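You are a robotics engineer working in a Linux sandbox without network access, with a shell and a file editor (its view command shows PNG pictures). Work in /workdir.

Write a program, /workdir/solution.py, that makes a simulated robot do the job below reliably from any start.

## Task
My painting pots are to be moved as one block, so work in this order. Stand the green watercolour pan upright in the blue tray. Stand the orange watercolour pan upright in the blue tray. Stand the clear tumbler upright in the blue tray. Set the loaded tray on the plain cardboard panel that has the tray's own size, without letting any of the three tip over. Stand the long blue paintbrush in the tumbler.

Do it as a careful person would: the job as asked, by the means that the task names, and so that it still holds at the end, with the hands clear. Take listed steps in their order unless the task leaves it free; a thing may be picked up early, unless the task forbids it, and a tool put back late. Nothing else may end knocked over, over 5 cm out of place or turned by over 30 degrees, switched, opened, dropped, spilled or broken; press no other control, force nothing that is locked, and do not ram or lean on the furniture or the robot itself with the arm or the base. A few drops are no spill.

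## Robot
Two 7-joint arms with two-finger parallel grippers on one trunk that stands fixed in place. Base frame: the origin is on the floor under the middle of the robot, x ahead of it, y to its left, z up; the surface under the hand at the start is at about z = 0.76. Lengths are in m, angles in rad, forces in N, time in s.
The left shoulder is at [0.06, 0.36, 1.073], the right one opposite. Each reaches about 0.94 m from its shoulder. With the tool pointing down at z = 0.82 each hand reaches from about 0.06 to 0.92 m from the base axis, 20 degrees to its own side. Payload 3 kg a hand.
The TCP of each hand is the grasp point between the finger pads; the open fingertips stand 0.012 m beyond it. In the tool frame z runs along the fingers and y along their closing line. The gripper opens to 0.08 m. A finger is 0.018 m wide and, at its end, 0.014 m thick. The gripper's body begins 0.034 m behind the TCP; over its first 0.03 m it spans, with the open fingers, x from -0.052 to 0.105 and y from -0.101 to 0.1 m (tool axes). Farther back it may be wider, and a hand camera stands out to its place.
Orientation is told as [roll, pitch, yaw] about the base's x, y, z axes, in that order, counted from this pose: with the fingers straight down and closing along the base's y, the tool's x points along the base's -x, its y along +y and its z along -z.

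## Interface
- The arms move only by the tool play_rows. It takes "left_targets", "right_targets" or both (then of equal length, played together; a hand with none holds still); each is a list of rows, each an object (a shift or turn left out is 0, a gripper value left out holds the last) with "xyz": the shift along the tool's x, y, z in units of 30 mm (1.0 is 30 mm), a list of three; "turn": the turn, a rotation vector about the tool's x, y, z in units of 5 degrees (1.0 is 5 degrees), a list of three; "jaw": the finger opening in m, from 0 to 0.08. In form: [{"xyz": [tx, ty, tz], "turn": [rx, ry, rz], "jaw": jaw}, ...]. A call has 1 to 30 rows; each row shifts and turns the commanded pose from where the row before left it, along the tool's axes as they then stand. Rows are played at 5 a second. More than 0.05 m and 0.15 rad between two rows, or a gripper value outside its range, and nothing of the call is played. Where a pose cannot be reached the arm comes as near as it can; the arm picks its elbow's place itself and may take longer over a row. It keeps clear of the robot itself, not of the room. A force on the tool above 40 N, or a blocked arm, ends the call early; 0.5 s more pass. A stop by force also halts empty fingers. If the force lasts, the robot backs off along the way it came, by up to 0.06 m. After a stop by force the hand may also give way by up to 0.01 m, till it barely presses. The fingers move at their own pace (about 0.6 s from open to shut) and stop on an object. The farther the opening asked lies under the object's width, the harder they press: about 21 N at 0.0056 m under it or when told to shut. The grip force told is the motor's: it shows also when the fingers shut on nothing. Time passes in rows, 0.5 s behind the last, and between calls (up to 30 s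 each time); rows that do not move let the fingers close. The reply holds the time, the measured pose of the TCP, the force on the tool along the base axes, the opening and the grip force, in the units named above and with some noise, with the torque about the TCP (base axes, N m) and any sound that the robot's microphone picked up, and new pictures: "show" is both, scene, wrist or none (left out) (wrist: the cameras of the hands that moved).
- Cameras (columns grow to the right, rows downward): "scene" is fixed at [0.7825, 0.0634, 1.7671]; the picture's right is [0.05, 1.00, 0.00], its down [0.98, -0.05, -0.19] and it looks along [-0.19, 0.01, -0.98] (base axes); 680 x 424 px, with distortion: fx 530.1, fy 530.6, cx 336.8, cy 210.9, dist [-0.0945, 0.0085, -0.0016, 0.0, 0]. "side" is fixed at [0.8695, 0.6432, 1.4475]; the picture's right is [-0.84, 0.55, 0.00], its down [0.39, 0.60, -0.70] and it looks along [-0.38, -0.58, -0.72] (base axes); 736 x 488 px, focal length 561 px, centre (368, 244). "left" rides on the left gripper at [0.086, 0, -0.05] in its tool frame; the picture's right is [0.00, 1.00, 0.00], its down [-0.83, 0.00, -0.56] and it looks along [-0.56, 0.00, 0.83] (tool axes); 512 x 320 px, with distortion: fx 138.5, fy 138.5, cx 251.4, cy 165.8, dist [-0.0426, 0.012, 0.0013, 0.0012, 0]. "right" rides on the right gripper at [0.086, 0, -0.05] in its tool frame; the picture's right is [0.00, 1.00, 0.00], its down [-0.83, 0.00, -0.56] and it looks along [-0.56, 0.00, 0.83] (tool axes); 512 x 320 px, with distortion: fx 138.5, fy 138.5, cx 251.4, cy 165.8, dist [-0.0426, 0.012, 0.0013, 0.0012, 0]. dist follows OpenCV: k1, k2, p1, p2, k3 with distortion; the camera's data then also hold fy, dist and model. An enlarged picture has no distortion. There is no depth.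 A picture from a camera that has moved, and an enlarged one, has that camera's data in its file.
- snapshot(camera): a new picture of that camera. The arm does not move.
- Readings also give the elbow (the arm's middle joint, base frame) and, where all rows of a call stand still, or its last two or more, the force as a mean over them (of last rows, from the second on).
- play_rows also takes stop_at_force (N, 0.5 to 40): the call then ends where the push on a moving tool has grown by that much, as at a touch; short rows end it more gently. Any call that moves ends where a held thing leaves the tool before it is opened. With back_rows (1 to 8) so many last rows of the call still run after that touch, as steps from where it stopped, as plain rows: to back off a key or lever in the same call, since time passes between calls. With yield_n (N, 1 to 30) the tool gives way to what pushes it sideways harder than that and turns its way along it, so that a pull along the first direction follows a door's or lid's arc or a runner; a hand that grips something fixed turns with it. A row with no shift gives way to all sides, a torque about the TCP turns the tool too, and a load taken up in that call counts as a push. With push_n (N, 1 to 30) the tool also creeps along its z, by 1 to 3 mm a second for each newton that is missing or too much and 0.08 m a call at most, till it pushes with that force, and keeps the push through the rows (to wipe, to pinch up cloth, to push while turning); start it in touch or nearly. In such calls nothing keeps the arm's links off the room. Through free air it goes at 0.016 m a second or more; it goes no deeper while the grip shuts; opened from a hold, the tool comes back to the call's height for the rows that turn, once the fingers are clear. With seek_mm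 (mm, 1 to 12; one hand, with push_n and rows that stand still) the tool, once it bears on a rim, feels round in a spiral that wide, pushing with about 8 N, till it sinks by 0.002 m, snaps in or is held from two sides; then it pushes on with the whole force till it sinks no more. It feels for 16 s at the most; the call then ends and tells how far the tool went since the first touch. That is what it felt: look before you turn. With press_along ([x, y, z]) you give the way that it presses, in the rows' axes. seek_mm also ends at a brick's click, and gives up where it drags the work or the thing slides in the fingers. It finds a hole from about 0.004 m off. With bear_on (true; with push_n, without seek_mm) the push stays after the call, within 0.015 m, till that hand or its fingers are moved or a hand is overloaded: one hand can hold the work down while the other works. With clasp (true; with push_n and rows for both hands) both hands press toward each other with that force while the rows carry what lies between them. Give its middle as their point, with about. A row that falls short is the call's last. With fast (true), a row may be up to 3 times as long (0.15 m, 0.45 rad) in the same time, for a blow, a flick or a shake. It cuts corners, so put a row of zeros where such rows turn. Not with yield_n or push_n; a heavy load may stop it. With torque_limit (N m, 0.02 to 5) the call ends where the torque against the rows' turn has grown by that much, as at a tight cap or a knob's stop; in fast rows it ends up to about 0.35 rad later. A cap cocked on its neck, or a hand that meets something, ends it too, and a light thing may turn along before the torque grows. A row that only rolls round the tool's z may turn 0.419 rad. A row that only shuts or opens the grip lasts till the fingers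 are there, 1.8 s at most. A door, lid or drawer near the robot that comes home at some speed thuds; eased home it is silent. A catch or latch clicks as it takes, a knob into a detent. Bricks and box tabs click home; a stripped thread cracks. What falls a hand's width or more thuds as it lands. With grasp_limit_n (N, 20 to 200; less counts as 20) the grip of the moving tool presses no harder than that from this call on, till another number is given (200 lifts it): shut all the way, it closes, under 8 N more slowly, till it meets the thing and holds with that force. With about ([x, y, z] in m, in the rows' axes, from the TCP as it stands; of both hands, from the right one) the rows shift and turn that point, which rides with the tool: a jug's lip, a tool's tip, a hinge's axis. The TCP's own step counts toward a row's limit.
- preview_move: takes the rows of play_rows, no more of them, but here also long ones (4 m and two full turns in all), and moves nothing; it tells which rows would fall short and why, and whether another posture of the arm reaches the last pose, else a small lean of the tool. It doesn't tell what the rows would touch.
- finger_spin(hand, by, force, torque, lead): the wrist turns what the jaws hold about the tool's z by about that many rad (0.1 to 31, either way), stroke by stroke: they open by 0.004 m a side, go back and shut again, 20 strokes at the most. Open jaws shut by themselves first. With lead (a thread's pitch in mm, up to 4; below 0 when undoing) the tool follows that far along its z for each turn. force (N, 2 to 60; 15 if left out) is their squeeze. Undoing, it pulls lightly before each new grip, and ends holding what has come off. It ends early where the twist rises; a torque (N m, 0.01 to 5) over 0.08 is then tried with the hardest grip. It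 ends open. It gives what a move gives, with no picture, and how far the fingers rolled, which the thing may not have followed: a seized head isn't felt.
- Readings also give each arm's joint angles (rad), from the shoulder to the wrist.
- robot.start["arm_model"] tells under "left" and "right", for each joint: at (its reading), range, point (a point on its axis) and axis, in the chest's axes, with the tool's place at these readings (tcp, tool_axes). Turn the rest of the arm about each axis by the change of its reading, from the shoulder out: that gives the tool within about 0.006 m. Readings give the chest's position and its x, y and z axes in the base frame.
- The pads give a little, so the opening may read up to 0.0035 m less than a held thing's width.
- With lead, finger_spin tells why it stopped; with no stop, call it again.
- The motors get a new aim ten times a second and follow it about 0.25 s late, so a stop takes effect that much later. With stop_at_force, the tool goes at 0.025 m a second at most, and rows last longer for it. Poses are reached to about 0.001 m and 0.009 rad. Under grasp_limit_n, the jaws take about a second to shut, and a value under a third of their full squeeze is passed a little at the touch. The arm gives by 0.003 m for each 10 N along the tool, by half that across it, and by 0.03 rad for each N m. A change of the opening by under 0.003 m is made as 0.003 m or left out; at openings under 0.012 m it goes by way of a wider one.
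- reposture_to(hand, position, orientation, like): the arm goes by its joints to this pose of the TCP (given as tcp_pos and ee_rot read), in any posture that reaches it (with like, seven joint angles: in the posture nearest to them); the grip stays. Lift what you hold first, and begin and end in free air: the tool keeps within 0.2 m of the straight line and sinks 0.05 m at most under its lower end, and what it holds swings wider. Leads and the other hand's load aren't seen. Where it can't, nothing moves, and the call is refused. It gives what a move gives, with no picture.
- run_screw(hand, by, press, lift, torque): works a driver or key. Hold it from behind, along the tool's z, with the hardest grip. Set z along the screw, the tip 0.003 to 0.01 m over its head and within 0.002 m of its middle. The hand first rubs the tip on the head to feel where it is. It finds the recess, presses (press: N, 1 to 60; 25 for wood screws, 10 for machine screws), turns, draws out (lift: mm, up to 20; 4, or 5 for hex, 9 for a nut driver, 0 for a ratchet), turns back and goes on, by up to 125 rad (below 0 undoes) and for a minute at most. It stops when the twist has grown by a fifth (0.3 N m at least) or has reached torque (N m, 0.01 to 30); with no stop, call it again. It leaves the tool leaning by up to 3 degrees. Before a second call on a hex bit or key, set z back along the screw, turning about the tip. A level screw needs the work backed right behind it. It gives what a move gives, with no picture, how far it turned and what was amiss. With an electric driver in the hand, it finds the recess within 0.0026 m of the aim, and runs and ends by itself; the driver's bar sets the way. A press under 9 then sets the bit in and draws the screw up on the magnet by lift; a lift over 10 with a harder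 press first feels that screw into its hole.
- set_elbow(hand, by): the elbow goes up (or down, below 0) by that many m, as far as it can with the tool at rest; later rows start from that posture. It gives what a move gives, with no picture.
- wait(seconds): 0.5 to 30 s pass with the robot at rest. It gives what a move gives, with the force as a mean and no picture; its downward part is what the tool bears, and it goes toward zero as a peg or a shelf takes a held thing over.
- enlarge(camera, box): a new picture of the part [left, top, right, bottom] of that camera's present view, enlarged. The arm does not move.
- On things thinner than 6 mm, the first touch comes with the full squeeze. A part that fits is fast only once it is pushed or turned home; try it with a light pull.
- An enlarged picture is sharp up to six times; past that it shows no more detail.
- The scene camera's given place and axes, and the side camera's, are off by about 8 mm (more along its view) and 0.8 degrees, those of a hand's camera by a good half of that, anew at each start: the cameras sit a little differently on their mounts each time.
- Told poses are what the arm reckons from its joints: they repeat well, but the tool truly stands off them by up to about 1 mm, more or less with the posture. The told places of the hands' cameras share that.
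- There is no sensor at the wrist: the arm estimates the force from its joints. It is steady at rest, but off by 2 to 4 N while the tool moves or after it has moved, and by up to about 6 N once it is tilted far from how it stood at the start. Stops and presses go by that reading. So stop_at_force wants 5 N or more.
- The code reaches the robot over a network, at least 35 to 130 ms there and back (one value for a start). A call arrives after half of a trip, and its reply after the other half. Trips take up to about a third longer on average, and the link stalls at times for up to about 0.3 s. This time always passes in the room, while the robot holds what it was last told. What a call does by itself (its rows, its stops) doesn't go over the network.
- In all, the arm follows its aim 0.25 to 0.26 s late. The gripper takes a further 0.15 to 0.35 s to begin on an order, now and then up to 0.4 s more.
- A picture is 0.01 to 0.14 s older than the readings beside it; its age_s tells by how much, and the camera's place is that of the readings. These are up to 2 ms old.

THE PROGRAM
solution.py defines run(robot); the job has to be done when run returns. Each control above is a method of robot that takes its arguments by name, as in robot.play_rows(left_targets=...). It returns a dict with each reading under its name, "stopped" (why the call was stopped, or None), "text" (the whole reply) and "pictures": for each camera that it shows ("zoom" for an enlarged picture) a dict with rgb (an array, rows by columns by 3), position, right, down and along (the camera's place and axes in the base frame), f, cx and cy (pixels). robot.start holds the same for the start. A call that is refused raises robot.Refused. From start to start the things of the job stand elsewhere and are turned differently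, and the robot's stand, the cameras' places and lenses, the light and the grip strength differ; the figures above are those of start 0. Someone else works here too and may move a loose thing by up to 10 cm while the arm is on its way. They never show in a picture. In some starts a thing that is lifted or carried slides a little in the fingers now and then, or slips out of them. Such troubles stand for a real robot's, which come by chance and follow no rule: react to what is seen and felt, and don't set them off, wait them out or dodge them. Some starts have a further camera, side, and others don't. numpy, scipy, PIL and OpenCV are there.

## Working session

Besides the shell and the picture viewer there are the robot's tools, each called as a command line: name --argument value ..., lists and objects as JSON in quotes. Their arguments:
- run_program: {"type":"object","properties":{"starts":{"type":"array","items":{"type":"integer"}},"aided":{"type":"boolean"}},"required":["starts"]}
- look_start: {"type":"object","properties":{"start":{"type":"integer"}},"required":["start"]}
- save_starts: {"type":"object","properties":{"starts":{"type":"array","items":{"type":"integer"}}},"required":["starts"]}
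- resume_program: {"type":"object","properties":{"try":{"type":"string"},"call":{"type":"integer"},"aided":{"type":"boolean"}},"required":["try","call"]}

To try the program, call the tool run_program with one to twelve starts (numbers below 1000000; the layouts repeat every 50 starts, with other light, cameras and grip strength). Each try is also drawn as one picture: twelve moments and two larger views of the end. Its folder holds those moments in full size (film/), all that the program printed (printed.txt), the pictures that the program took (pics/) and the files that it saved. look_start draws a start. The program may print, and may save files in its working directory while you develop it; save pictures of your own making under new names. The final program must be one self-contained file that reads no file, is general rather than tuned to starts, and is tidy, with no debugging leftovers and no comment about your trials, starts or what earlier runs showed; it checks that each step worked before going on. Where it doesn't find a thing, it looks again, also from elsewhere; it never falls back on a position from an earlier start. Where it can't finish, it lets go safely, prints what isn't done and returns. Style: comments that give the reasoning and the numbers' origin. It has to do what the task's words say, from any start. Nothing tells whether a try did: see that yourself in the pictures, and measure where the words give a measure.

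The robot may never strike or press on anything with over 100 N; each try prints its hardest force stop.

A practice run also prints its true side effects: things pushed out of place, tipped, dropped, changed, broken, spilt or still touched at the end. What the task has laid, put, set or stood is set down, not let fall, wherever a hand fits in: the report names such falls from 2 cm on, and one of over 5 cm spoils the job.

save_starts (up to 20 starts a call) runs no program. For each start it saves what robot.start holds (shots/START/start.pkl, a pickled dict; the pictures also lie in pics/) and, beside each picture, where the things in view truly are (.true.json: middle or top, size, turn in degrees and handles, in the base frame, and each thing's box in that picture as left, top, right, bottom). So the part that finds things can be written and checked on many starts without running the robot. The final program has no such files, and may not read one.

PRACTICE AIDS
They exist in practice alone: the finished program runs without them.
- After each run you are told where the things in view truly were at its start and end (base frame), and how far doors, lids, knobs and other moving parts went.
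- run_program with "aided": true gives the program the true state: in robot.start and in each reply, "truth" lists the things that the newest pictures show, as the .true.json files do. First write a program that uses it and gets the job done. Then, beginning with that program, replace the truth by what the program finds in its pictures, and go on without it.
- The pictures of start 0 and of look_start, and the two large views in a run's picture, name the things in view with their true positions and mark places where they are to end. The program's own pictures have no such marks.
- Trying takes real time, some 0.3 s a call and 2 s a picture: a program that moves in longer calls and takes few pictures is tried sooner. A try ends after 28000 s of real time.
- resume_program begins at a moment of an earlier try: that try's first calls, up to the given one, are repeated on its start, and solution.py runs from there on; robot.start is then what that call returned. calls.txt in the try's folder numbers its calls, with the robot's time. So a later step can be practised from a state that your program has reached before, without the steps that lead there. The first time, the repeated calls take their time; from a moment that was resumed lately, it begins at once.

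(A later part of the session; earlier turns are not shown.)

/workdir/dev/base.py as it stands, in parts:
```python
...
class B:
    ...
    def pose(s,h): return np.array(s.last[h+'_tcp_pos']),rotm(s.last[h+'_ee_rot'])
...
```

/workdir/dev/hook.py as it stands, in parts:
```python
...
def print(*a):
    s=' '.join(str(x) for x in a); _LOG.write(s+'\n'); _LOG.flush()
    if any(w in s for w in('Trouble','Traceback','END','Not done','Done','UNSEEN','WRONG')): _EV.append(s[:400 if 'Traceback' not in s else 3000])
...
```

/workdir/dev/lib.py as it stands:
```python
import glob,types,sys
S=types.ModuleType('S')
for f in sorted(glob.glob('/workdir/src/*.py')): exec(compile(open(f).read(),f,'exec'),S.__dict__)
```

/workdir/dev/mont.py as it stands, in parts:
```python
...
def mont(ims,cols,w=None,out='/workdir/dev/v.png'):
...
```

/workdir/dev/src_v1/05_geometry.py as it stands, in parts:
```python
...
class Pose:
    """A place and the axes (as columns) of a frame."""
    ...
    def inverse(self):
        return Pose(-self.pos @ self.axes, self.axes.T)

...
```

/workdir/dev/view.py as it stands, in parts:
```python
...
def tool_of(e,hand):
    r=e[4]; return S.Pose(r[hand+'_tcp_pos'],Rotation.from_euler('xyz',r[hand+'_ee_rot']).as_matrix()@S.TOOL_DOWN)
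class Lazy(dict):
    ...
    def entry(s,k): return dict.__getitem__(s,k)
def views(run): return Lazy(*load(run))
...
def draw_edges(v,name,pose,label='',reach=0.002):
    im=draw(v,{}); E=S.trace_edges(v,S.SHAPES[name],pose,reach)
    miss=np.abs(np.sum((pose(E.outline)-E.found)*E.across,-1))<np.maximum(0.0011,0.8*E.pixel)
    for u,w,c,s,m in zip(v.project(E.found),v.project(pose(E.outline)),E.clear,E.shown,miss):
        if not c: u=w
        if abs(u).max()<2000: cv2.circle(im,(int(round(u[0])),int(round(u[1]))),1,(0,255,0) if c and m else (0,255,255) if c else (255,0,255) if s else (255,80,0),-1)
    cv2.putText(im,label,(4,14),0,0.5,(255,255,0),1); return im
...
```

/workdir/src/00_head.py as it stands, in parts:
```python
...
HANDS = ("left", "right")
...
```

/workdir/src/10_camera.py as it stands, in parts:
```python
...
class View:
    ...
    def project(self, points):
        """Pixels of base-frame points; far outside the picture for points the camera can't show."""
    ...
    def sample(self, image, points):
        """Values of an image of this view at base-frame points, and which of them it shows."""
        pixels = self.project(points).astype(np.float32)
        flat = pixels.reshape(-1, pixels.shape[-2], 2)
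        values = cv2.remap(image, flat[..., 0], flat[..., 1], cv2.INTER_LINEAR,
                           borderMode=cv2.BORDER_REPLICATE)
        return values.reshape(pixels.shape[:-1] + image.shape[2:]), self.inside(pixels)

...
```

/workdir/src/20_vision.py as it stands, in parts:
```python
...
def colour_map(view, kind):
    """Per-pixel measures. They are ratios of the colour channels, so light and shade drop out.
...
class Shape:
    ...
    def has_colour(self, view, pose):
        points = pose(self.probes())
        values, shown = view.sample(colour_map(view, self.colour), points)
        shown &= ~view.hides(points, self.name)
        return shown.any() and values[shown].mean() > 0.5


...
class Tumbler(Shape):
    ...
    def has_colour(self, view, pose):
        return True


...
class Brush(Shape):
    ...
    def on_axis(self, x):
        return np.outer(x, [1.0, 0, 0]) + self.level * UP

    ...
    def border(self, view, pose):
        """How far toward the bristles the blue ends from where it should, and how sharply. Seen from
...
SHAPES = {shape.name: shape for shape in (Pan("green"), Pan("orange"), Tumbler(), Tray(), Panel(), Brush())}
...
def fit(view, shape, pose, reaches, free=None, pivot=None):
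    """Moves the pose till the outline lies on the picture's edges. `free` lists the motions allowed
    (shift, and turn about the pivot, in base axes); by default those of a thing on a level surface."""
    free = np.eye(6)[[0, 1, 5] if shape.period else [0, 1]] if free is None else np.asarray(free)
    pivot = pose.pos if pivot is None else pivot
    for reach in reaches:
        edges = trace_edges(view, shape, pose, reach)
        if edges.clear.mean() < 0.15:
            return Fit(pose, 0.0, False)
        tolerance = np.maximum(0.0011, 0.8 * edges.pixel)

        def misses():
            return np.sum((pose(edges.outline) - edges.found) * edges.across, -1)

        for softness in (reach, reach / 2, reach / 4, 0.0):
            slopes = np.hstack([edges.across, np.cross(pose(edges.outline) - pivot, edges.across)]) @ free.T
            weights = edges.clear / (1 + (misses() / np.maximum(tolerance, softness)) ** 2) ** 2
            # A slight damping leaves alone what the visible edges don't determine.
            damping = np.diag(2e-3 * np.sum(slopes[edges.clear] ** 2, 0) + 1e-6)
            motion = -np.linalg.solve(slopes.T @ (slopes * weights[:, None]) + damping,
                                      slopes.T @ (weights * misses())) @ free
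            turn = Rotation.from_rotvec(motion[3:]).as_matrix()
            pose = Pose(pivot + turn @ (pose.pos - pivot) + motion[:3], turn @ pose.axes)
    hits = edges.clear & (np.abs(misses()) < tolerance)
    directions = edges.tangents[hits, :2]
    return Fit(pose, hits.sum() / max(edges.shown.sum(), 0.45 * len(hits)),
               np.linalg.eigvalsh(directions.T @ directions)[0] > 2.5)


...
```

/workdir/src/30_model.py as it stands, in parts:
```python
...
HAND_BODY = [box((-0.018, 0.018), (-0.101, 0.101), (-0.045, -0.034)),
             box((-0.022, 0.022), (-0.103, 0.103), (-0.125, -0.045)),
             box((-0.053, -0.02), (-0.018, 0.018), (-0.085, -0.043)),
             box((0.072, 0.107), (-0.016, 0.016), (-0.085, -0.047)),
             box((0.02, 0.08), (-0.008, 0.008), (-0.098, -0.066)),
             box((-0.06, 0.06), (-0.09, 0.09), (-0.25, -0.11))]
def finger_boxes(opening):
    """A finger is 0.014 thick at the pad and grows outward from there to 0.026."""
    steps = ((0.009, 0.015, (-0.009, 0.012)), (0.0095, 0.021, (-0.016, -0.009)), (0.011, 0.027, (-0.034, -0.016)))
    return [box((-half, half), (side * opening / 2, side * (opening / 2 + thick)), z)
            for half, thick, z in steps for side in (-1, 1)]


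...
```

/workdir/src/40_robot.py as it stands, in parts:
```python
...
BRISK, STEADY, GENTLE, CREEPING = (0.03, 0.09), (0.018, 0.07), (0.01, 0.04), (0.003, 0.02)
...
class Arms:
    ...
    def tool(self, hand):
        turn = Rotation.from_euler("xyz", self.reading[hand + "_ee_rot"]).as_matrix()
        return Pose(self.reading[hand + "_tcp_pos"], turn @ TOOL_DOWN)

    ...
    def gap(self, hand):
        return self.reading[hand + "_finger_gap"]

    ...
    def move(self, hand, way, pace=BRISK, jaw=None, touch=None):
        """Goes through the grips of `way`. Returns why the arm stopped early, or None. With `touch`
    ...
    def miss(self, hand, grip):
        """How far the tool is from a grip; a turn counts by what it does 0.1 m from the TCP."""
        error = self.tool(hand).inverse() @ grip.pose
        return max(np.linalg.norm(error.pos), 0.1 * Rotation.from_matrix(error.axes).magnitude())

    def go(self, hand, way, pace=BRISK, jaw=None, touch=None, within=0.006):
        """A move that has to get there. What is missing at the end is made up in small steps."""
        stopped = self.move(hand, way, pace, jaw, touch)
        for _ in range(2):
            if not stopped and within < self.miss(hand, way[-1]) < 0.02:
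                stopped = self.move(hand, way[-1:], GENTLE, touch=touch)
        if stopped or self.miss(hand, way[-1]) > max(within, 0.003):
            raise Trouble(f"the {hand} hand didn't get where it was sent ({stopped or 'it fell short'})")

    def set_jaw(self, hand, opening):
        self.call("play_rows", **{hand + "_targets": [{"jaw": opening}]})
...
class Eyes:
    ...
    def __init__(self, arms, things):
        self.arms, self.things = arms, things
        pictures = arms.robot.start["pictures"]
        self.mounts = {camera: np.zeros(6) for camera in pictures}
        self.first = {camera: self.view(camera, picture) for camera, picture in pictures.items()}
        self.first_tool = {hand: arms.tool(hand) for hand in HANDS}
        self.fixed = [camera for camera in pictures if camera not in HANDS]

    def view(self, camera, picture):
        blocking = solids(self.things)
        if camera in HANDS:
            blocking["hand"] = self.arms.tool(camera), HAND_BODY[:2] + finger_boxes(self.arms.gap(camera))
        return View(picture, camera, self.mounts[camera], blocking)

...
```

```bash
cd /workdir && cat > dev/ctx.sh <<'EOF'
#!/bin/bash
# ctx.sh RUN before after [pattern]
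grep -B${2:-3} -A${3:-1} -E "${4:-Trouble}" /workdir/runs/$1/dev.txt | sed -e 's/^ *//' -e 's/centre in tool //' -e "s/; the commanded pose.*got//" | cut -c1-${W:-190}
EOF
chmod +x dev/ctx.sh; for s in 1 19 20 21 24; do echo "=== $s"; dev/ctx.sh 013_start$s 4 3; done
```

```text
=== 1
[133] t=214.0 confirm_standing [ 0.641 -0.215  0.87 ]
[134] MISS tray reach 0.015
[135] MISS tray reach 0.12
[135] t=214.0 look right tray False 
Trouble: the tray isn't where it should be
Now finding the tray
[137] t=218.9 look right tray True err [0.6 0.7] -0.5deg
Done.
=== 19
Now standing the orange pan in the tray
[41] t=97.4 look left orange pan True err [0.7 0.5]
[48] held orange pan: [-0.9 -0.3  9.7] yaw -88.0 tilt 0 z [0.76, 0.778]
[51] held orange pan: [-1.  -0.2 16.5] yaw -87.0 tilt 0 z [0.791, 0.81]
Trouble: the orange pan has slid far
[54] t=113.3 release 
Now finding the orange pan
[56] truth orange pan: [0.629, 0.272, 0.8] -87.0 -> [0.628, 0.272, 0.769] -87.0 tilt 0
=== 20
Now setting the tray on the panel
[98] t=164.5 look right panel True err [ 1.1 -0.3] -0.3deg
[101] t=173.1 look left tray True err [-0.2 -0.2] 0.3deg
[103] t=176.0 STOPPED: stopped in row 4 (left hand): the force on the tool changed by as much as was asked {'left_tcp_pos': [0.6846, 0.1882, 0.8549], 'left_wrist_force': [-0.3, 1.6, 0.2], 'l
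Trouble: the left hand didn't get where it was sent (stopped in row 4 (left hand): the force on the tool changed by as much as was asked)
Now setting the tray on the panel
[106] t=184.0 look right panel True err [ 1.4 -0. ] -0.2deg
[109] t=192.5 look left tray True err [-0.1  0.2] 0.2deg
--
[134] t=220.4 look left orange pan True err [ 0.8 -1.2]
[135] MISS tumbler reach 0.015
[136] MISS tumbler reach 0.12
[136] t=220.4 look left tumbler False 
Trouble: the tumbler isn't where it should be
Now finding the tumbler
[140] t=233.2 look right tumbler True err [ 0.3 -0.5]
Now standing the brush in the tumbler
=== 21
[52] MISS tray reach 0.015
[53] held orange pan: [-0.4  0.3 10.2] yaw -178.0 tilt 0 z [0.798, 0.816]
[53] MISS tray reach 0.12
[53] t=112.6 look left tray False 
Trouble: the tray isn't where it should be
[57] t=122.9 release 
Now finding the tray
[59] truth orange pan: [0.693, 0.073, 0.807] -178.0 -> [0.623, 0.172, 0.769] 178.0 tilt 0
--
[85] t=167.3 look left tumbler True err [ 0.8 -0.7]
[86] t=167.3 look left tray False 
[92] held tumbler: [ 8.1 -0.2 22.9] yaw -62.0 tilt 0 z [0.76, 0.845]
[95] held tumbler: [ 8.   0.5 22.2] yaw -62.0 tilt 0 z [0.802, 0.888]
Trouble (small slide noted) tumbler
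[95] UNSEEN SLIDE tumbler [-1.8  2.  -3.8] tilt 5
[95] t=177.2 follow slid=True at [ 0.716 -0.147  0.869] gap 0.0619
[95] t=177.2 take tumbler left cost 4.2 yaw -0.63,-0.30->-0.76,-0.30 gap 0.0619
[98] held tumbler: [ 7.8  0.  21.9] yaw -70.0 tilt 4 z [0.797, 0.888]
Trouble (small slide noted) tumbler
[98] t=181.5 follow slid=True at [0.779 0.053 0.866] gap 0.0619
[100] held tumbler: [ 7.7 -0.3 22.1] yaw -70.0 tilt 1 z [0.803, 0.888]
[100] t=182.7 follow slid=False at [0.779 0.053 0.869] gap 0.0619
=== 24
Now standing the green pan in the tray
[17] t=65.2 look left green pan True err [-0.6 -0.3]
[24] held green pan: [ 0.4  0.5 10.6] yaw -7.0 tilt 0 z [0.76, 0.778]
[25] t=74.3 STOPPED: stopped in row 4 (left hand): the held thing left the tool; the commanded pose is now the measured one {'left_tcp_pos': [0.5954, 0.3714, 0.8172], 'left_wrist_force': [0.
Trouble: the green pan has left the fingers
[27] t=77.6 release 
Now finding the green pan
[29] t=78.6 look left green pan True err [-0.7  0.1]
--
[109] held tray: [ 6.2 48.2 10.6] yaw -56.0 tilt 0 z [0.776, 0.806]
[109] t=173.0 follow slid=False at [0.671 0.058 0.798] gap 0.0026
[109] t=173.0 take tray right cost 3.8 yaw -0.97,0.42->-1.00,0.42 gap 0.0026
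[113] held tray: [ 4.6 48.7 28.8] yaw -56.0 tilt 0 z [0.76, 0.79]
Trouble: the tray has slid far
[116] t=183.8 release 
Now finding the tray
[118] t=185.4 look right tray True err [ 1.1 -0.7] -0.2deg
```

```bash
cd /workdir && for s in 16 18; do echo "=== $s"; sed -n '/Now standing the brush/,$p' runs/013_start$s/dev.txt | grep -E "held|Trouble|take|relocate|preview|STOPPED|follow" | sed -e 's/^ *//' -e 's/centre in tool //' | cut -c1-140 | head -34; done
```

```text
=== 16
[123] held brush: [-14.    0.7   9.1] yaw 84.0 tilt 1 z [0.76, 0.77]
[125] held brush: [-13.8   0.6   9.6] yaw 85.0 tilt 2 z [0.784, 0.795]
[125] t=201.5 follow slid=False at [0.584 0.021 0.799] gap 0.0077
[125] t=201.5 take brush left cost 0.1 yaw -1.68,0.00->-2.09,-0.00 gap 0.0077
[127] held brush: [-13.8  -0.1   8.6] yaw 61.0 tilt 2 z [0.785, 0.795]
[127] t=203.6 follow slid=False at [0.577 0.002 0.799] gap 0.0077
[133] t=210.4 relocate brush
[143] held brush: [-8.4  0.9 14. ] yaw 60.0 tilt 2 z [0.76, 0.77]
[145] held brush: [-7.8  0.4 13.5] yaw 61.0 tilt 2 z [0.785, 0.796]
[145] t=235.9 follow slid=False at [0.575 0.001 0.802] gap 0.0075
[145] t=235.9 take brush right cost 3.6 yaw 4.19,-0.30->1.83,0.83 gap 0.0075
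[148] held brush: [-7.7  0.8 14.1] yaw -74.0 tilt 65 z [0.879, 1.087]
Trouble: the brush has slid
[152] t=262.1 STOPPED: stopped in row 4 (right hand): the force on the tool changed by as much as was asked; the commanded pose now lies on 
[168] held brush: [-8.1  0.4 13.8] yaw 60.0 tilt 1 z [0.76, 0.77]
[170] held brush: [-8.8  0.4 14.8] yaw 60.0 tilt 1 z [0.786, 0.795]
[170] t=304.4 follow slid=False at [0.576 0.002 0.802] gap 0.0075
[170] t=304.4 take brush right cost 3.6 yaw 4.18,-0.30->1.83,0.83 gap 0.0075
[174] held brush: [-8.7  0.5 13.8] yaw -74.0 tilt 65 z [0.878, 1.086]
Trouble: the brush has slid
[194] held brush: [-8.9  0.3 14.2] yaw 60.0 tilt 2 z [0.76, 0.77]
[196] held brush: [-7.9  0.3 13.9] yaw 60.0 tilt 3 z [0.783, 0.796]
[196] t=378.4 follow slid=False at [0.576 0.004 0.801] gap 0.0075
[196] t=378.4 take brush right cost 3.6 yaw 4.18,-0.30->1.83,0.83 gap 0.0075
[199] held brush: [-8.4  0.8 14.6] yaw -74.0 tilt 66 z [0.879, 1.088]
Trouble: the brush has slid
[219] held brush: [-8.5  0.3 14.5] yaw 60.0 tilt 4 z [0.76, 0.77]
[221] held brush: [-7.7  0.4 14. ] yaw 61.0 tilt 4 z [0.785, 0.796]
[221] t=451.8 follow slid=False at [0.575 0.008 0.802] gap 0.0075
[221] t=451.8 take brush right cost 3.6 yaw 4.18,-0.30->1.83,0.83 gap 0.0075
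[224] held brush: [-7.7 -0.  13.9] yaw -74.0 tilt 65 z [0.876, 1.085]
Trouble: the brush has slid
[244] held brush: [-9.4  0.4 14.3] yaw 60.0 tilt 2 z [0.76, 0.77]
[246] held brush: [-9.1  0.  14.6] yaw 60.0 tilt 3 z [0.785, 0.796]
=== 18
[128] t=210.5 follow slid=False at [0.532 0.015 0.799] gap 0.0075
[128] t=210.5 take brush right cost 0.4 yaw 1.88,0.00->1.05,-0.00 gap 0.0075
[129] t=213.5 follow slid=False at [0.578 0.002 0.799] gap 0.0075
[135] t=220.1 relocate brush
[144] held brush: [-9.2  0.  15.1] yaw 61.0 tilt 2 z [0.76, 0.77]
[147] held brush: [-9.8  0.3 15.5] yaw 61.0 tilt 2 z [0.784, 0.796]
[147] t=239.1 follow slid=False at [0.578 0.003 0.802] gap 0.0075
[147] t=239.1 take brush right cost 3.7 yaw 4.19,-0.30->1.83,0.83 gap 0.0075
[151] held brush: [-9.5 -0.4 15.5] yaw -76.0 tilt 65 z [0.876, 1.083]
Trouble: the brush has slid
[171] held brush: [-9.3  0.2 14.4] yaw 61.0 tilt 2 z [0.76, 0.77]
[173] held brush: [-8.7  0.1 14.3] yaw 60.0 tilt 2 z [0.785, 0.795]
[173] t=313.2 follow slid=False at [0.577 0.002 0.801] gap 0.0075
[173] t=313.2 take brush right cost 3.7 yaw 4.19,-0.30->1.83,0.83 gap 0.0075
[176] held brush: [-8.9 -0.1 14.3] yaw -75.0 tilt 65 z [0.878, 1.086]
Trouble: the brush has slid
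[196] held brush: [-9.5 -0.3 14.8] yaw 61.0 tilt 2 z [0.76, 0.77]
[198] held brush: [-8.9 -0.1 14.9] yaw 61.0 tilt 2 z [0.785, 0.795]
[198] t=386.2 follow slid=False at [0.577 0.004 0.802] gap 0.0075
[198] t=386.2 take brush right cost 3.7 yaw 4.19,-0.30->1.83,0.83 gap 0.0075
[202] held brush: [-9.6  0.2 14.7] yaw -74.0 tilt 65 z [0.876, 1.084]
Trouble: the brush has slid
[222] held brush: [-9.3 -0.1 13.7] yaw 61.0 tilt 1 z [0.76, 0.77]
[224] held brush: [-8.8 -0.3 13.3] yaw 60.0 tilt 1 z [0.785, 0.797]
[224] t=460.1 follow slid=False at [0.577 0.005 0.801] gap 0.0075
[224] t=460.1 take brush right cost 3.7 yaw 4.19,-0.30->1.83,0.83 gap 0.0075
[228] held brush: [-9.7 -0.1 13.6] yaw -75.0 tilt 65 z [0.878, 1.086]
Trouble: the brush has slid
[248] held brush: [-8.9 -0.1 14.3] yaw 61.0 tilt 1 z [0.76, 0.77]
[250] held brush: [-8.9 -0.2 14.7] yaw 61.0 tilt 1 z [0.785, 0.795]
[250] t=534.4 follow slid=False at [0.578 0.005 0.802] gap 0.0075
[250] t=534.4 take brush right cost 3.7 yaw 4.19,-0.30->1.83,0.83 gap 0.0075
[254] held brush: [-9.3 -0.6 14.8] yaw -74.0 tilt 65 z [0.876, 1.084]
Trouble: the brush has slid
```

```bash
cd /workdir && python3 dev/view.py 3 013_start16:143,145,148 013_start1:133-135 013_start20:135-136 013_start21:52-53,92,95
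```

```text
(no output)
```

View /workdir/dev/v.png

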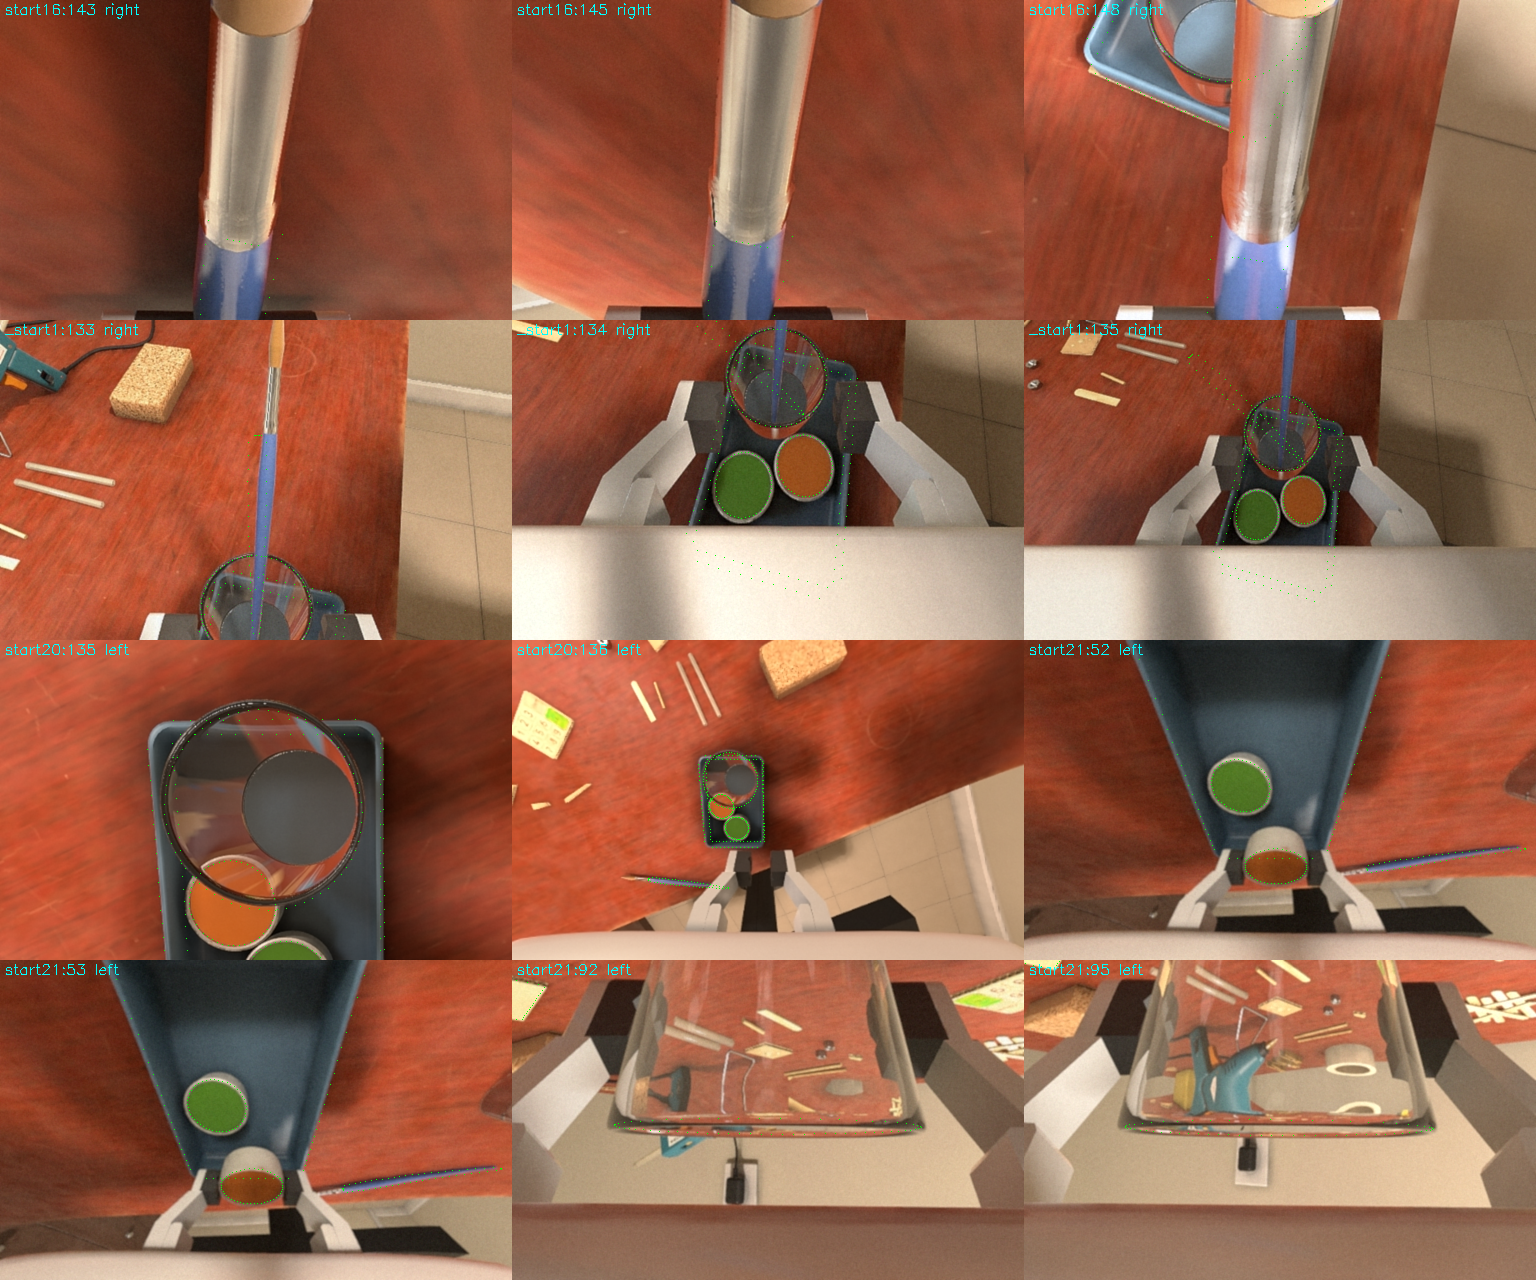

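```bash
cd /workdir && cat > dev/t17.py <<'EOF'
import sys; sys.path.insert(0,'/workdir/dev')
from view import *
V=views('013_start16'); sh=S.SHAPES['brush']
for k in (143,145,148):
    v,e=V[k]; P=S.Pose(*e[5]['things']['brush']); print(k,sh.border(v,P))
    x=np.arange(-0.025,0.025,0.002); pts=P(sh.on_axis(sh.ferrule+x)+0.0036*S.UP)
    b,sn=v.sample(S.colour_map(v,'blueness'),pts); print(np.round(b,1),sn.astype(int))
ims=[]
for run,k,n in (('013_start20',135,'tumbler'),('013_start21',52,'tray'),('013_start1',134,'tray')):
    v,e=views(run)[k]; P=S.Pose(*e[5]['things'][n]); f=S.fit(v,S.SHAPES[n],P,S.FINE); print(run,f.share,f.firm,(f.pose.pos-P.pos)*1000,S.SHAPES[n].has_colour(v,f.pose))
    ims.append(draw_edges(v,n,f.pose))
mont(ims,3,512)
EOF
python3 dev/t17.py
```

```text
143 (np.float64(-0.0017499999999999807), np.float64(0.370230651460588))
[ 0.2  0.4  0.4  0.5  0.5  0.5  0.4  0.4  0.4  0.3  0.3  0.3 -0.2 -0.2 -0.2 -0.2 -0.2 -0.2 -0.2 -0.2 -0.2 -0.2 -0.3 -0.3 -0.3] [0 1 1 1 1 1 1 1 1 1 1 1 1 1 1 1 1 1 1 1 1 1 1 1 1]
145 (np.float64(0.0007500000000000215), np.float64(0.37174862739630044))
[ 0.1  0.1  0.3  0.4  0.4  0.4  0.5  0.5  0.3  0.3  0.3  0.3  0.3 -0.2 -0.3 -0.3 -0.2 -0.2 -0.2 -0.2 -0.2 -0.2 -0.2 -0.2 -0.3] [0 1 1 1 1 1 1 1 1 1 1 1 1 1 1 1 1 1 1 1 1 1 1 1 1]
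148 (np.float64(0.004500000000000025), np.float64(0.5322364217136055))
[ 0.5  0.4  0.4  0.4  0.4  0.4  0.4  0.4  0.4  0.4  0.4  0.4  0.4  0.4  0.4 -0.3 -0.2 -0.2 -0.2 -0.2 -0.2 -0.2 -0.2 -0.2 -0.2] [0 0 0 1 1 1 1 1 1 1 1 1 1 1 1 1 1 1 1 1 1 1 1 1 1]
013_start20 0.40625 True [ 0.72 -1.62  0.  ] True
013_start21 0.8421052631578947 False [5.14 0.66 0.  ] True
013_start1 0.40404040404040403 True [0.39 1.14 0.  ] True
```

View /workdir/dev/v.png

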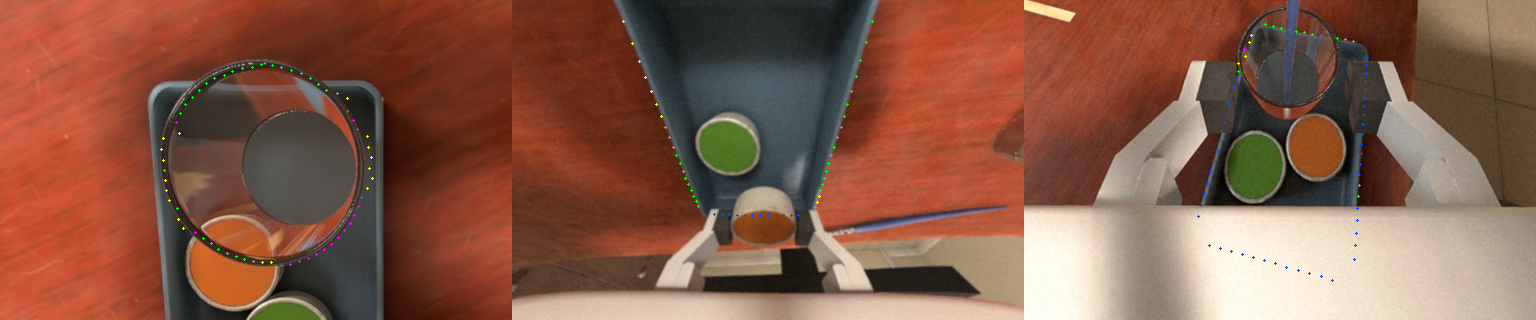

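```bash
cd /workdir && python3 - <<'EOF'
import sys,glob; sys.path.insert(0,'/workdir/dev')
from view import *
for d in sorted(glob.glob('runs/013_*')+glob.glob('runs/012_*')):
    run=d[5:]; V=views(run); out=[]
    for k in V:
        e=V.entry(k)
        if isinstance(k,str) or not e[5].get('holding'): continue
        n,h,hp,ha=e[5]['holding']
        if e[1]!=h: continue
        before=S.Pose(*e[5]['things'][n])@S.Pose(hp,ha).inverse(); now=tool_of(e,h); dd=before.inverse()@now
        a=np.degrees(Rotation.from_matrix(dd.axes).magnitude())
        if np.linalg.norm(dd.pos)>0.0008 or a>0.4: out.append((k,n[:4],round(np.linalg.norm(dd.pos)*1000,1),round(a,1)))
    print(run,str(out).replace('np.float64',''))
EOF
sed -n 145,149p runs/013_start16/calls.txt | cut -c1-200
```

```text
012_start12 []
012_start13 []
012_start2 []
012_start27 []
012_start28 []
012_start9 []
013_start0 []
013_start1 []
013_start16 []
013_start18 []
013_start19 []
013_start20 []
013_start21 []
013_start24 []
013_start27 []
013_start28 []
145 236.0 s enlarge
146 242.6 s play_rows
147 245.0 s play_rows
148 245.1 s enlarge
149 251.7 s play_rows
```

```bash
cd /workdir && python3 - <<'EOF'
import sys,glob; sys.path.insert(0,'/workdir/dev')
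from view import *
V=views('013_start16')
for k in (143,145,148):
    v,e=V[k]; t=tool_of(e,'right'); print(k,t.inverse()(v.pos)*1000,(v.axes@t.axes).round(3).tolist(),v.focal,v.centre,e[5]['holding'][2]*1000, e[2].get('age_s'))
    P=S.Pose(*e[5]['things']['brush']); print('   ',v.project(P(S.SHAPES['brush'].on_axis([0.0525])+0.0036*S.UP)), (t.inverse()@P).pos*1000)
EOF
```

```text
143 [ 86.45  -5.42 -43.58] [[-0.001, 1.0, 0.008], [-0.826, 0.004, -0.564], [-0.564, -0.007, 0.826]] [603.4 603.4] [190.8  70.4] [-8.59  0.   19.61] 0.033
    [[249.56 242.71]] [-8.59  0.   19.61]
145 [ 86.65  -5.44 -43.63] [[0.002, 1.0, 0.007], [-0.827, 0.005, -0.562], [-0.562, -0.005, 0.827]] [633.6 633.6] [187.5  54.2] [-10.26   0.    20.13] 0.025
    [[246.42 244.7 ]] [-10.26   0.    20.13]
148 [ 88.55  -3.57 -43.47] [[-0.002, 1.0, 0.007], [-0.827, 0.002, -0.562], [-0.562, -0.006, 0.827]] [633.6 633.6] [187.5  54.2] [-10.26   0.    20.13] 0.05
    [[227.72 258.96]] [-10.26   0.    20.13]
```

```bash
cd /workdir && python3 - <<'EOF'
import sys,glob; sys.path.insert(0,'/workdir/dev')
from view import *
for run in ('013_start16','013_start27'):
  V=views(run); print(V.m['right']*1000)
  for k in V:
    e=V.entry(k)
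    if e[1]!='right' or (not isinstance(k,str) and k>175): continue
    t=tool_of(e,'right'); p=e[2]; A=np.array([p['right'],p['down'],p['along']])@t.axes
    print(k,t.inverse()(p['position'])*1000,np.round(e[4]['right_ee_rot'],2),np.round(A[0]*1000),end=' | ' if k=='right' or k%2 else '\n')
EOF
```

```text
[-4.83 -5.2   5.07  0.02  7.39  3.28]
right [ 86.8  -0.9 -51.3] [0. 0. 0.] [  -1. 1000.    0.] | 10 [ 86.09  -1.23 -50.84] [ 0.  0. -1.] [  -0. 1000.    1.]
12 [ 87.47  -0.37 -50.83] [0.  0.  0.4] [  -2. 1000.   -0.]
14 [ 86.85   1.04 -50.83] [-0.   0.   1.8] [  -1. 1000.   -1.]
84 [ 86.8   -0.89 -50.92] [-0.  0. -0.] [  -1. 1000.   -0.]
86 [ 85.57  -0.93 -51.03] [ 0.    0.42 -1.24] [  -1. 1000.    1.]
87 [ 85.63  -1.12 -51.  ] [ 0.    0.42 -1.24] [  -0. 1000.    1.] | 90 [ 85.77  -0.94 -50.92] [ 0.    0.42 -1.23] [  -1. 1000.    2.]
93 [ 85.78  -1.01 -50.81] [ 0.    0.42 -1.24] [  -1. 1000.    1.] | 95 [ 85.58  -0.76 -50.59] [-0.    0.42 -1.24] [  -1. 1000.    3.] | 98 [ 85.69  -0.96 -50.93] [ 0.    0.42 -1.39] [  -1. 1000.    1.]
101 [ 85.63  -0.8  -51.31] [-0.    0.42 -1.56] [  -2. 1000.    1.] | 103 [ 85.46  -0.61 -51.28] [-0.    0.42 -1.7 ] [  -1. 1000.   -0.] | 109 [ 85.36  -0.53 -51.2 ] [-0.    0.42 -1.7 ] [  -1. 1000.    1.] | 110 [ 85.45  -0.55 -51.16] [-0.    0.42 -1.7 ] [  -1. 1000.    1.]
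111 [ 85.45  -0.55 -51.16] [-0.    0.42 -1.7 ] [  -1. 1000.    1.] | 112 [ 85.36  -0.53 -51.2 ] [-0.    0.42 -1.7 ] [  -1. 1000.    1.]
113 [ 85.41  -0.55 -51.07] [-0.    0.42 -1.7 ] [  -1. 1000.    1.] | 114 [ 85.41  -0.55 -51.07] [-0.    0.42 -1.7 ] [  -1. 1000.    1.]
137 [ 84.96  -0.59 -50.67] [ 0.  -0.3 -2.1] [  -0. 1000.    0.] | 140 [ 85.05  -0.41 -50.7 ] [ 0.  -0.3 -2.1] [  -0. 1000.    1.]
143 [ 85.01  -0.59 -50.7 ] [ 0.  -0.3 -2.1] [   1. 1000.    0.] | 145 [ 85.22  -0.61 -50.75] [ 0.  -0.3 -2.1] [   3. 1000.   -1.] | 148 [ 87.1    1.25 -50.59] [-0.    0.83  1.83] [  -0. 1000.   -1.]
162 [ 85.09  -0.   -50.4 ] [-0.  -0.3 -2.1] [   1. 1000.    0.]
165 [ 84.84  -0.04 -50.74] [-0.  -0.3 -2.1] [   0. 1000.    1.] | 168 [ 84.94  -0.45 -50.77] [-0.  -0.3 -2.1] [   0. 1000.    1.]
170 [ 84.9   -0.17 -50.65] [-0.  -0.3 -2.1] [  -0. 1000.    1.]
174 [ 86.89   1.14 -50.31] [0.01 0.84 1.84] [  -0. 1000.   -2.]
[ 1.67 -0.12  6.73 -1.43  7.62 -2.84]
right [ 85.4    0.45 -50.6 ] [-0.  0.  0.] [  -1. 1000.    1.] | 10 [ 86.12   1.26 -50.5 ] [ 0.  0. -1.] [  -1. 1000.    1.]
12 [ 85.17  -0.03 -50.67] [0.  0.  0.4] [  -2. 1000.    0.]
14 [ 86.13  -0.81 -50.92] [-0.01  0.    1.8 ] [  -1. 1000.    0.]
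63 [ 85.83   0.91 -50.57] [ 0.    0.   -0.84] [  -1. 1000.    1.] | 64 [ 85.68   0.77 -50.47] [ 0.    0.   -0.84] [  -1. 1000.    1.]
67 [ 85.77   0.92 -51.06] [ 0.   -0.   -0.84] [  -0. 1000.    1.] | 69 [ 85.23   0.47 -50.67] [ 0.   -0.   -0.21] [  -1. 1000.    1.] | 70 [ 85.23   0.47 -50.67] [ 0.   -0.   -0.21] [  -1. 1000.    1.]
71 [ 85.25   0.57 -50.67] [ 0.   -0.   -0.21] [  -1. 1000.    1.] | 72 [ 85.25   0.57 -50.67] [ 0.   -0.   -0.21] [  -2. 1000.    1.]
74 [ 85.63   0.79 -50.93] [-0.01  0.   -0.84] [  -1. 1000.   -1.]
75 [ 85.77   0.78 -50.93] [-0.01  0.   -0.84] [  -0. 1000.   -1.] | 78 [ 86.06   1.13 -50.75] [ 0.01 -0.   -0.84] [  -0. 1000.    1.]
81 [ 85.74   0.92 -50.84] [-0.    0.   -0.84] [   0. 1000.    0.] | 83 [ 86.1    0.87 -50.75] [-0.    0.   -0.84] [  -0. 1000.   -1.] | 85 [ 86.12   0.93 -50.66] [ 0.   -0.   -0.85] [  -2. 1000.    1.] | 86 [ 85.97   0.8  -50.86] [ 0.   -0.   -0.85] [  -2. 1000.    1.]
92 [ 86.16   0.83 -50.57] [-0.    0.   -0.86] [  -1. 1000.    0.]
93 [ 86.16   0.83 -50.57] [-0.    0.   -0.86] [  -1. 1000.    0.] | 95 [ 86.05   0.71 -50.94] [ 0.01 -0.   -1.04] [  -0. 1000.    2.] | 98 [ 87.    -0.42 -50.14] [0.   0.41 2.92] [  -1. 1000.   -3.]
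99 [ 87.02  -0.32 -50.13] [0.   0.41 2.92] [  -1. 1000.   -3.] | 100 [ 87.02  -0.32 -50.13] [0.   0.41 2.92] [  -1. 1000.   -3.]
101 [ 87.06  -0.32 -50.22] [0.   0.41 2.92] [  -1. 1000.   -3.] | 104 [ 86.78  -0.31 -50.59] [-0.    0.42  2.92] [   0. 1000.   -2.]
107 [ 87.15  -0.62 -50.52] [-0.    0.42  2.92] [   0. 1000.   -2.] | 111 [ 86.78  -0.81 -50.66] [0.   0.42 2.92] [   1. 1000.    0.] | 115 [ 86.29  -0.77 -50.84] [0.   0.41 2.08] [  -1. 1000.   -1.] | 117 [ 85.89  -0.5  -51.32] [-0.    0.42  1.23] [  -1. 1000.    0.] | 120 [ 85.82   0.13 -51.1 ] [0.   0.42 0.51] [  -1. 1000.    1.]
126 [ 84.95  -0.13 -51.07] [0.   0.42 0.51] [  -1. 1000.    0.]
127 [ 84.98   0.01 -51.06] [0.   0.42 0.51] [  -0. 1000.    0.] | 128 [ 84.94   0.01 -50.97] [0.   0.42 0.51] [  -0. 1000.    0.]
129 [ 84.9    0.1  -50.99] [0.   0.42 0.51] [  -0. 1000.    0.] | 130 [ 84.94   0.01 -50.97] [0.   0.42 0.51] [  -0. 1000.    0.]
131 [ 84.86   0.1  -50.9 ] [0.   0.42 0.51] [  -0. 1000.    0.] | 133 [ 85.81  -1.03 -50.86] [-0.    0.    1.57] [  -0. 1000.   -2.] | 137 [ 86.1   -0.88 -50.66] [0.   0.   1.56] [   0. 1000.    0.] | 140 [ 85.85  -0.66 -50.66] [-0.   -0.    1.57] [  -1. 1000.   -1.]
142 [ 86.06  -1.31 -50.94] [0.   0.   1.57] [  -1. 1000.   -0.]
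144 [ 85.98  -1.18 -50.54] [-0.    1.13  1.82] [   1. 1000.   -2.]
145 [ 86.01  -1.06 -50.48] [-0.    1.13  1.82] [   1. 1000.   -2.] | 147 [ 86.63  -1.11 -50.83] [0.   1.13 1.84] [   0. 1000.   -1.] | 151 [ 86.43  -0.91 -50.8 ] [0.   1.13 1.84] [   0. 1000.   -1.] | 152 [ 86.39  -0.99 -50.64] [0.   1.13 1.84] [  -0. 1000.   -1.]
153 [ 86.34  -0.96 -50.51] [0.   1.13 1.84] [   0. 1000.   -1.] | 
```

```bash
cd /workdir && python3 - <<'EOF'
p='src/40_robot.py'; s=open(p).read()
s=s.replace('''        self.first = {camera: self.view(camera, picture) for camera, picture in pictures.items()}
        self.first_tool = {hand: arms.tool(hand) for hand in HANDS}
''','''        self.first_tool = {hand: arms.tool(hand) for hand in HANDS}
        self.lens = {hand: arms.tool(hand).inverse()(pictures[hand]["position"]) for hand in HANDS}
        self.first = {camera: self.view(camera, picture) for camera, picture in pictures.items()}
''')
s=s.replace('''            blocking["hand"] = self.arms.tool(camera), HAND_BODY[:2] + finger_boxes(self.arms.gap(camera))
''','''            tool = self.arms.tool(camera)
            blocking["hand"] = tool, HAND_BODY[:2] + finger_boxes(self.arms.gap(camera))
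            # Camera and tool are one piece. Placing it by the tool makes the arm's own error drop out.
            picture = dict(picture, position=tool(self.lens[camera]))
''')
s=s.replace('''        """A move that has to get there. What is missing at the end is made up in small steps."""
        stopped = self.move(hand, way, pace, jaw, touch)
        for _ in range(2):
            if not stopped and within < self.miss(hand, way[-1]) < 0.02:
                stopped = self.move(hand, way[-1:], GENTLE, touch=touch)
''','''        """A move that has to get there. What is missing at the end is made up in small steps."""
        stopped = self.move(hand, way, pace, jaw, touch)
        if stopped and touch and len(way) == 1:
            # The force reading's drift may pass for one touch, but hardly for two in a row.
            stopped = self.move(hand, way, GENTLE, touch=touch)
        for _ in range(2):
            if not stopped and within < self.miss(hand, way[-1]) < 0.02:
                stopped = self.move(hand, way[-1:], GENTLE, touch=touch)
''')
open(p,'w').write(s)

p='src/20_vision.py'; s=open(p).read()
old=s[s.index("        for softness in (reach, reach / 2"):s.index("            motion = -np.linalg.solve")]
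new='''        for softness in (reach, reach / 2, reach / 4, 0.0):
            moves = free[:, None, :3] + np.cross(free[:, None, 3:], pose(edges.outline) - pivot)
            slopes = np.sum(moves * edges.across, -1).T
            weights = edges.clear / (1 + (misses() / np.maximum(tolerance, softness)) ** 2) ** 2
            # A slight damping leaves alone what the visible edges don't determine.
            damping = np.diag(4e-3 * np.sum(moves[:, edges.clear] ** 2, (1, 2)))
'''
s=s.replace(old,new)
s=s.replace("tolerance = np.maximum(0.0011, 0.8 * edges.pixel)","tolerance = np.maximum(max(0.0011, 0.6 * shape.line_width), 0.8 * edges.pixel)")
open(p,'w').write(s)
EOF
cat dev/t8.py dev/t10.py dev/t11.py
```

```text
# replay of sight calls with the fit started near the true pose: shares per kind
import sys; sys.path.insert(0,'dev')
from view import *; import os
def cases(pat,names=None):
    for d in sorted(glob.glob('runs/'+pat)):
        if not os.path.exists(d+'/sights.pkl'): continue
        V=views(d[5:])
        for n,name,pos,axes,reach in pickle.load(open(d+'/sights.pkl','rb')):
            if names and name not in names or n not in V: continue
            e=V.entry(n); t=e[3].get(name)
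            if t and t['tilt']<6 and np.abs(np.array(t['centre'][:2])-pos[:2]).max()<reach:
                yield d[5:],n,name,V[n][0],e,S.Pose(pos,axes),reach,truth_pose(t,name)
if __name__=='__main__':
    names=sys.argv[2].split(','); out={n:[] for n in names}; rng=np.random.default_rng(0)
    for d,n,name,v,e,pose,reach,t in cases(sys.argv[1],names):
        if np.linalg.norm(v.pos-t.pos)>0.3: continue
        sh=S.SHAPES[name]; f,share,_=S.fit(v,sh,t.shifted(rng.normal(size=3)*[.0015,.0015,0]),S.FINE)
        hc=sh.has_colour(v,f)
        out[name].append((share,hc,d,n,S.displacement(name,t,f),draw_edges(v,name,f,f'{d[-7:]}:{n} {share:.2f} {hc} {S.displacement(name,t,f)*1000:.1f} r{reach}') if share<0.9 or not hc or S.displacement(name,t,f)>0.003 else None))
    ims=[]
    for name,o_ in out.items():
        o_.sort(key=lambda o:o[0]-(not o[1])*0.3-(o[4]>0.004)*0.5)
        print(name,len(o_),'quantiles',np.round(np.quantile([o[0] for o in o_],[0,.05,.1,.25,.5]),2),'err',np.round(np.quantile([o[4]*1000 for o in o_],[.5,.9,.97,1]),1),'no colour',sum(not o[1] for o in o_))
        ims+=[o[5] for o in o_[:max(9//len(names),3)] if o[5] is not None]
    if ims: mont(ims,3,512)
# chance shares: local fits where the thing is not
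import sys; sys.path.insert(0,'dev')
from t8 import *
rng=np.random.default_rng(0); out={n:[] for n in S.THINGS}; ims=[]
for d,n,name,v,e,pose,reach,t in cases(sys.argv[1]):
    if np.linalg.norm(v.pos-t.pos)>0.3: continue
    for nm in {name,'tumbler'}:
      if nm not in e[3]: continue
      tt=truth_pose(e[3][nm],nm)
      for k in range(6):
        a=rng.uniform(0,6.28); r=rng.uniform(0.02,0.07)
        p=S.Pose.level(t.pos+[r*np.cos(a),r*np.sin(a),0],t.yaw+rng.normal()*0.1*(k%2))
        f=S.fit(v,S.SHAPES[nm],p,S.FINE)
        if np.linalg.norm((f.pose.pos-tt.pos)[:2])>0.012:
            hc=S.SHAPES[nm].has_colour(v,f.pose)
            out[nm].append((f.share,hc,f.firm))
            if f.share>0.5 and hc and len(ims)<9 and nm in sys.argv[2:]: ims.append(draw_edges(v,nm,f.pose,f'{d[-7:]}:{n} {f.share:.2f} {f.firm}'))
for n,o in out.items():
    o=np.array(o); print(n,len(o),'all',np.quantile(o[:,0],[.9,.99,1]),'with colour',np.quantile(o[:,0]*o[:,1],[.9,.99,1]),'and firm',np.quantile(o.prod(1),[.9,.99,1]))
if ims: mont(ims,3,512)
# in-hand fits: noise between pictures of one hold, and recovery of made-up slides
import sys; sys.path.insert(0,'dev')
from view import *; import os
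rng=np.random.default_rng(0); names=sys.argv[2].split(','); R={n:[] for n in names}; ims=[]
REACH=eval(sys.argv[3]) if len(sys.argv)>3 else (0.012,0.006,0.003,0.002)
def infit(v,name,tool,rel,bs=None):
    x,y,z=tool.axes.T; O=np.zeros(3); sh=S.SHAPES[name]
    if bs is None: f=S.fit(v,sh,tool@rel,(0.004,0.002,0.002),[[*x,*O],[*y,*O],[*z,*O],[*O,*y]],tool.pos)
    else:
        u=x if name=='brush' else -S.UP; F=[[*u,*O],[*O,*y]]
        f=S.fit(v,sh,tool@rel,(0.003,0.002,0.002),F,tool.pos)
        if f.share<0.85*bs:
            f=max([f]+[S.fit(v,sh,(tool@S.Pose([0,0,0],S.about_y(a))@rel).shifted(dz*u),(0.006,0.003,0.002,0.002),F,tool.pos) for a in (-0.15,0,0.15) for dz in (-0.006*(name=='brush'),0,0.006,0.012)],key=lambda f:f.share)
    return tool.inverse()@f.pose,f
def delta(a,b):
    D=b@a.inverse(); return np.r_[D.pos[[0,2]]*1000,np.degrees(Rotation.from_matrix(D.axes).as_rotvec()[1])]
for d in sorted(glob.glob('runs/'+sys.argv[1])):
    V=views(d[5:]); key=None
    for n in V:
        e=V.entry(n); h=e[5].get('holding')
        if not h or h[0] not in names or e[1]!=h[1]: continue
        v,_=V[n]; name=h[0]; tool=tool_of(e,h[1]); rel=S.Pose(h[2],h[3]); sh=S.SHAPES[name]
        pts=(tool@rel)(sh.outline((tool@rel).inverse()(v.pos))[0])
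        if name in S.POTS and (v.inside(v.project(pts)).mean()<0.9 or np.ptp(v.project(pts)[:,0])<200): continue
        if key!=(name,tuple(h[2])):
            key=(name,tuple(h[2])); base,f=infit(v,name,tool,rel); bs=f.share; dl=delta(rel,base); kind='base'; er=np.zeros(3)
        else:
            now,f=infit(v,name,tool,base,bs); dl=delta(base,now); kind='next'
            P=S.Pose(([1,0,0] if name=='brush' else S.UP@tool.axes)*np.array(rng.uniform(-.002,.01)),S.about_y(np.radians(rng.uniform(-9,9))))
            er=delta(now,infit(v,name,tool,P@base,bs)[0])
        R[name].append((kind,f.share,f.share/max(bs,.01),dl,er,d,n))
        bad=kind=='next' and (np.abs(dl).max()>3 or f.share<0.7*bs) or f.share<0.45
        if bad:
            print(d[-7:],n,name,kind,round(f.share,2),round(bs,2),f.firm,dl)
            if len(ims)<12: ims.append(draw_edges(v,name,f.pose,f'{d[-7:]}:{n} {kind} {f.share:.2f} {dl}'))
for n,r in R.items():
    B=[x for x in r if x[0]=='base']; N=[x for x in r if x[0]=='next']
    print(n,len(B),len(N),'base share',np.quantile([x[1] for x in B],[0,.2,.5]),'bias',np.mean([x[3] for x in B],0),np.std([x[3] for x in B],0),'ratio',np.quantile([x[2] for x in N],[0,.1,.5]))
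    print('   noise 50/90/100',*np.quantile(np.abs([x[3] for x in N]),[.5,.9,1],axis=0),' recover err',*np.quantile(np.abs([x[4] for x in N]),[.5,.9,1],axis=0))
if ims: mont(ims,3,512)
```

```bash
cd /workdir && python3 dev/t8.py '01[023]_*' 'tumbler,tray,panel,green pan,orange pan,brush' & cd /workdir; python3 dev/t10.py '01[23]_*'; wait
```

```text
tumbler 128 quantiles [0.45 0.7  0.75 0.88 0.98] err [1.2 1.8 2.2 5.1] no colour 0
tray 271 quantiles [0.34 0.74 0.8  0.85 0.91] err [1.7 2.7 3.7 8.3] no colour 0
panel 60 quantiles [0.   0.   0.   0.   0.78] err [1.7 3.2 3.4 3.8] no colour 26
green pan 115 quantiles [0.83 1.   1.   1.   1.  ] err [0.8 1.5 1.9 2. ] no colour 0
orange pan 129 quantiles [0.   0.85 1.   1.   1.  ] err [0.9 1.6 2.1 3.2] no colour 5
brush 156 quantiles [0.63 0.87 0.89 0.93 0.98] err [1.4 2.1 2.5 3.9] no colour 0
green pan 413 all [0.   0.43 0.83] with colour [0.   0.   0.11] and firm [0. 0. 0.]
orange pan 473 all [0.   0.3  0.59] with colour [0.   0.03 0.28] and firm [0.   0.   0.27]
tumbler 3309 all [0.3  0.47 0.72] with colour [0.3  0.47 0.72] and firm [0.26 0.47 0.72]
tray 1178 all [0.52 0.67 0.94] with colour [0.51 0.67 0.94] and firm [0.   0.45 0.74]
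panel 299 all [0.41 0.67 0.85] with colour [0.28 0.54 0.64] and firm [0.   0.   0.32]
brush 495 all [0.5  0.78 0.81] with colour [0.  0.4 0.8] and firm [0. 0. 0.]
```

```bash
cd /workdir && python3 dev/t10.py '01[23]_*' tumbler >/dev/null; cp dev/v.png /tmp/a.png; python3 dev/t8.py '01[023]_*' 'tumbler,tray' >/dev/null; python3 -c "
import cv2,numpy as np
a=cv2.imread('/tmp/a.png'); b=cv2.imread('dev/v.png'); cv2.imwrite('dev/v.png',np.vstack([a[:640],b]))"
```

```text
(no output)
```

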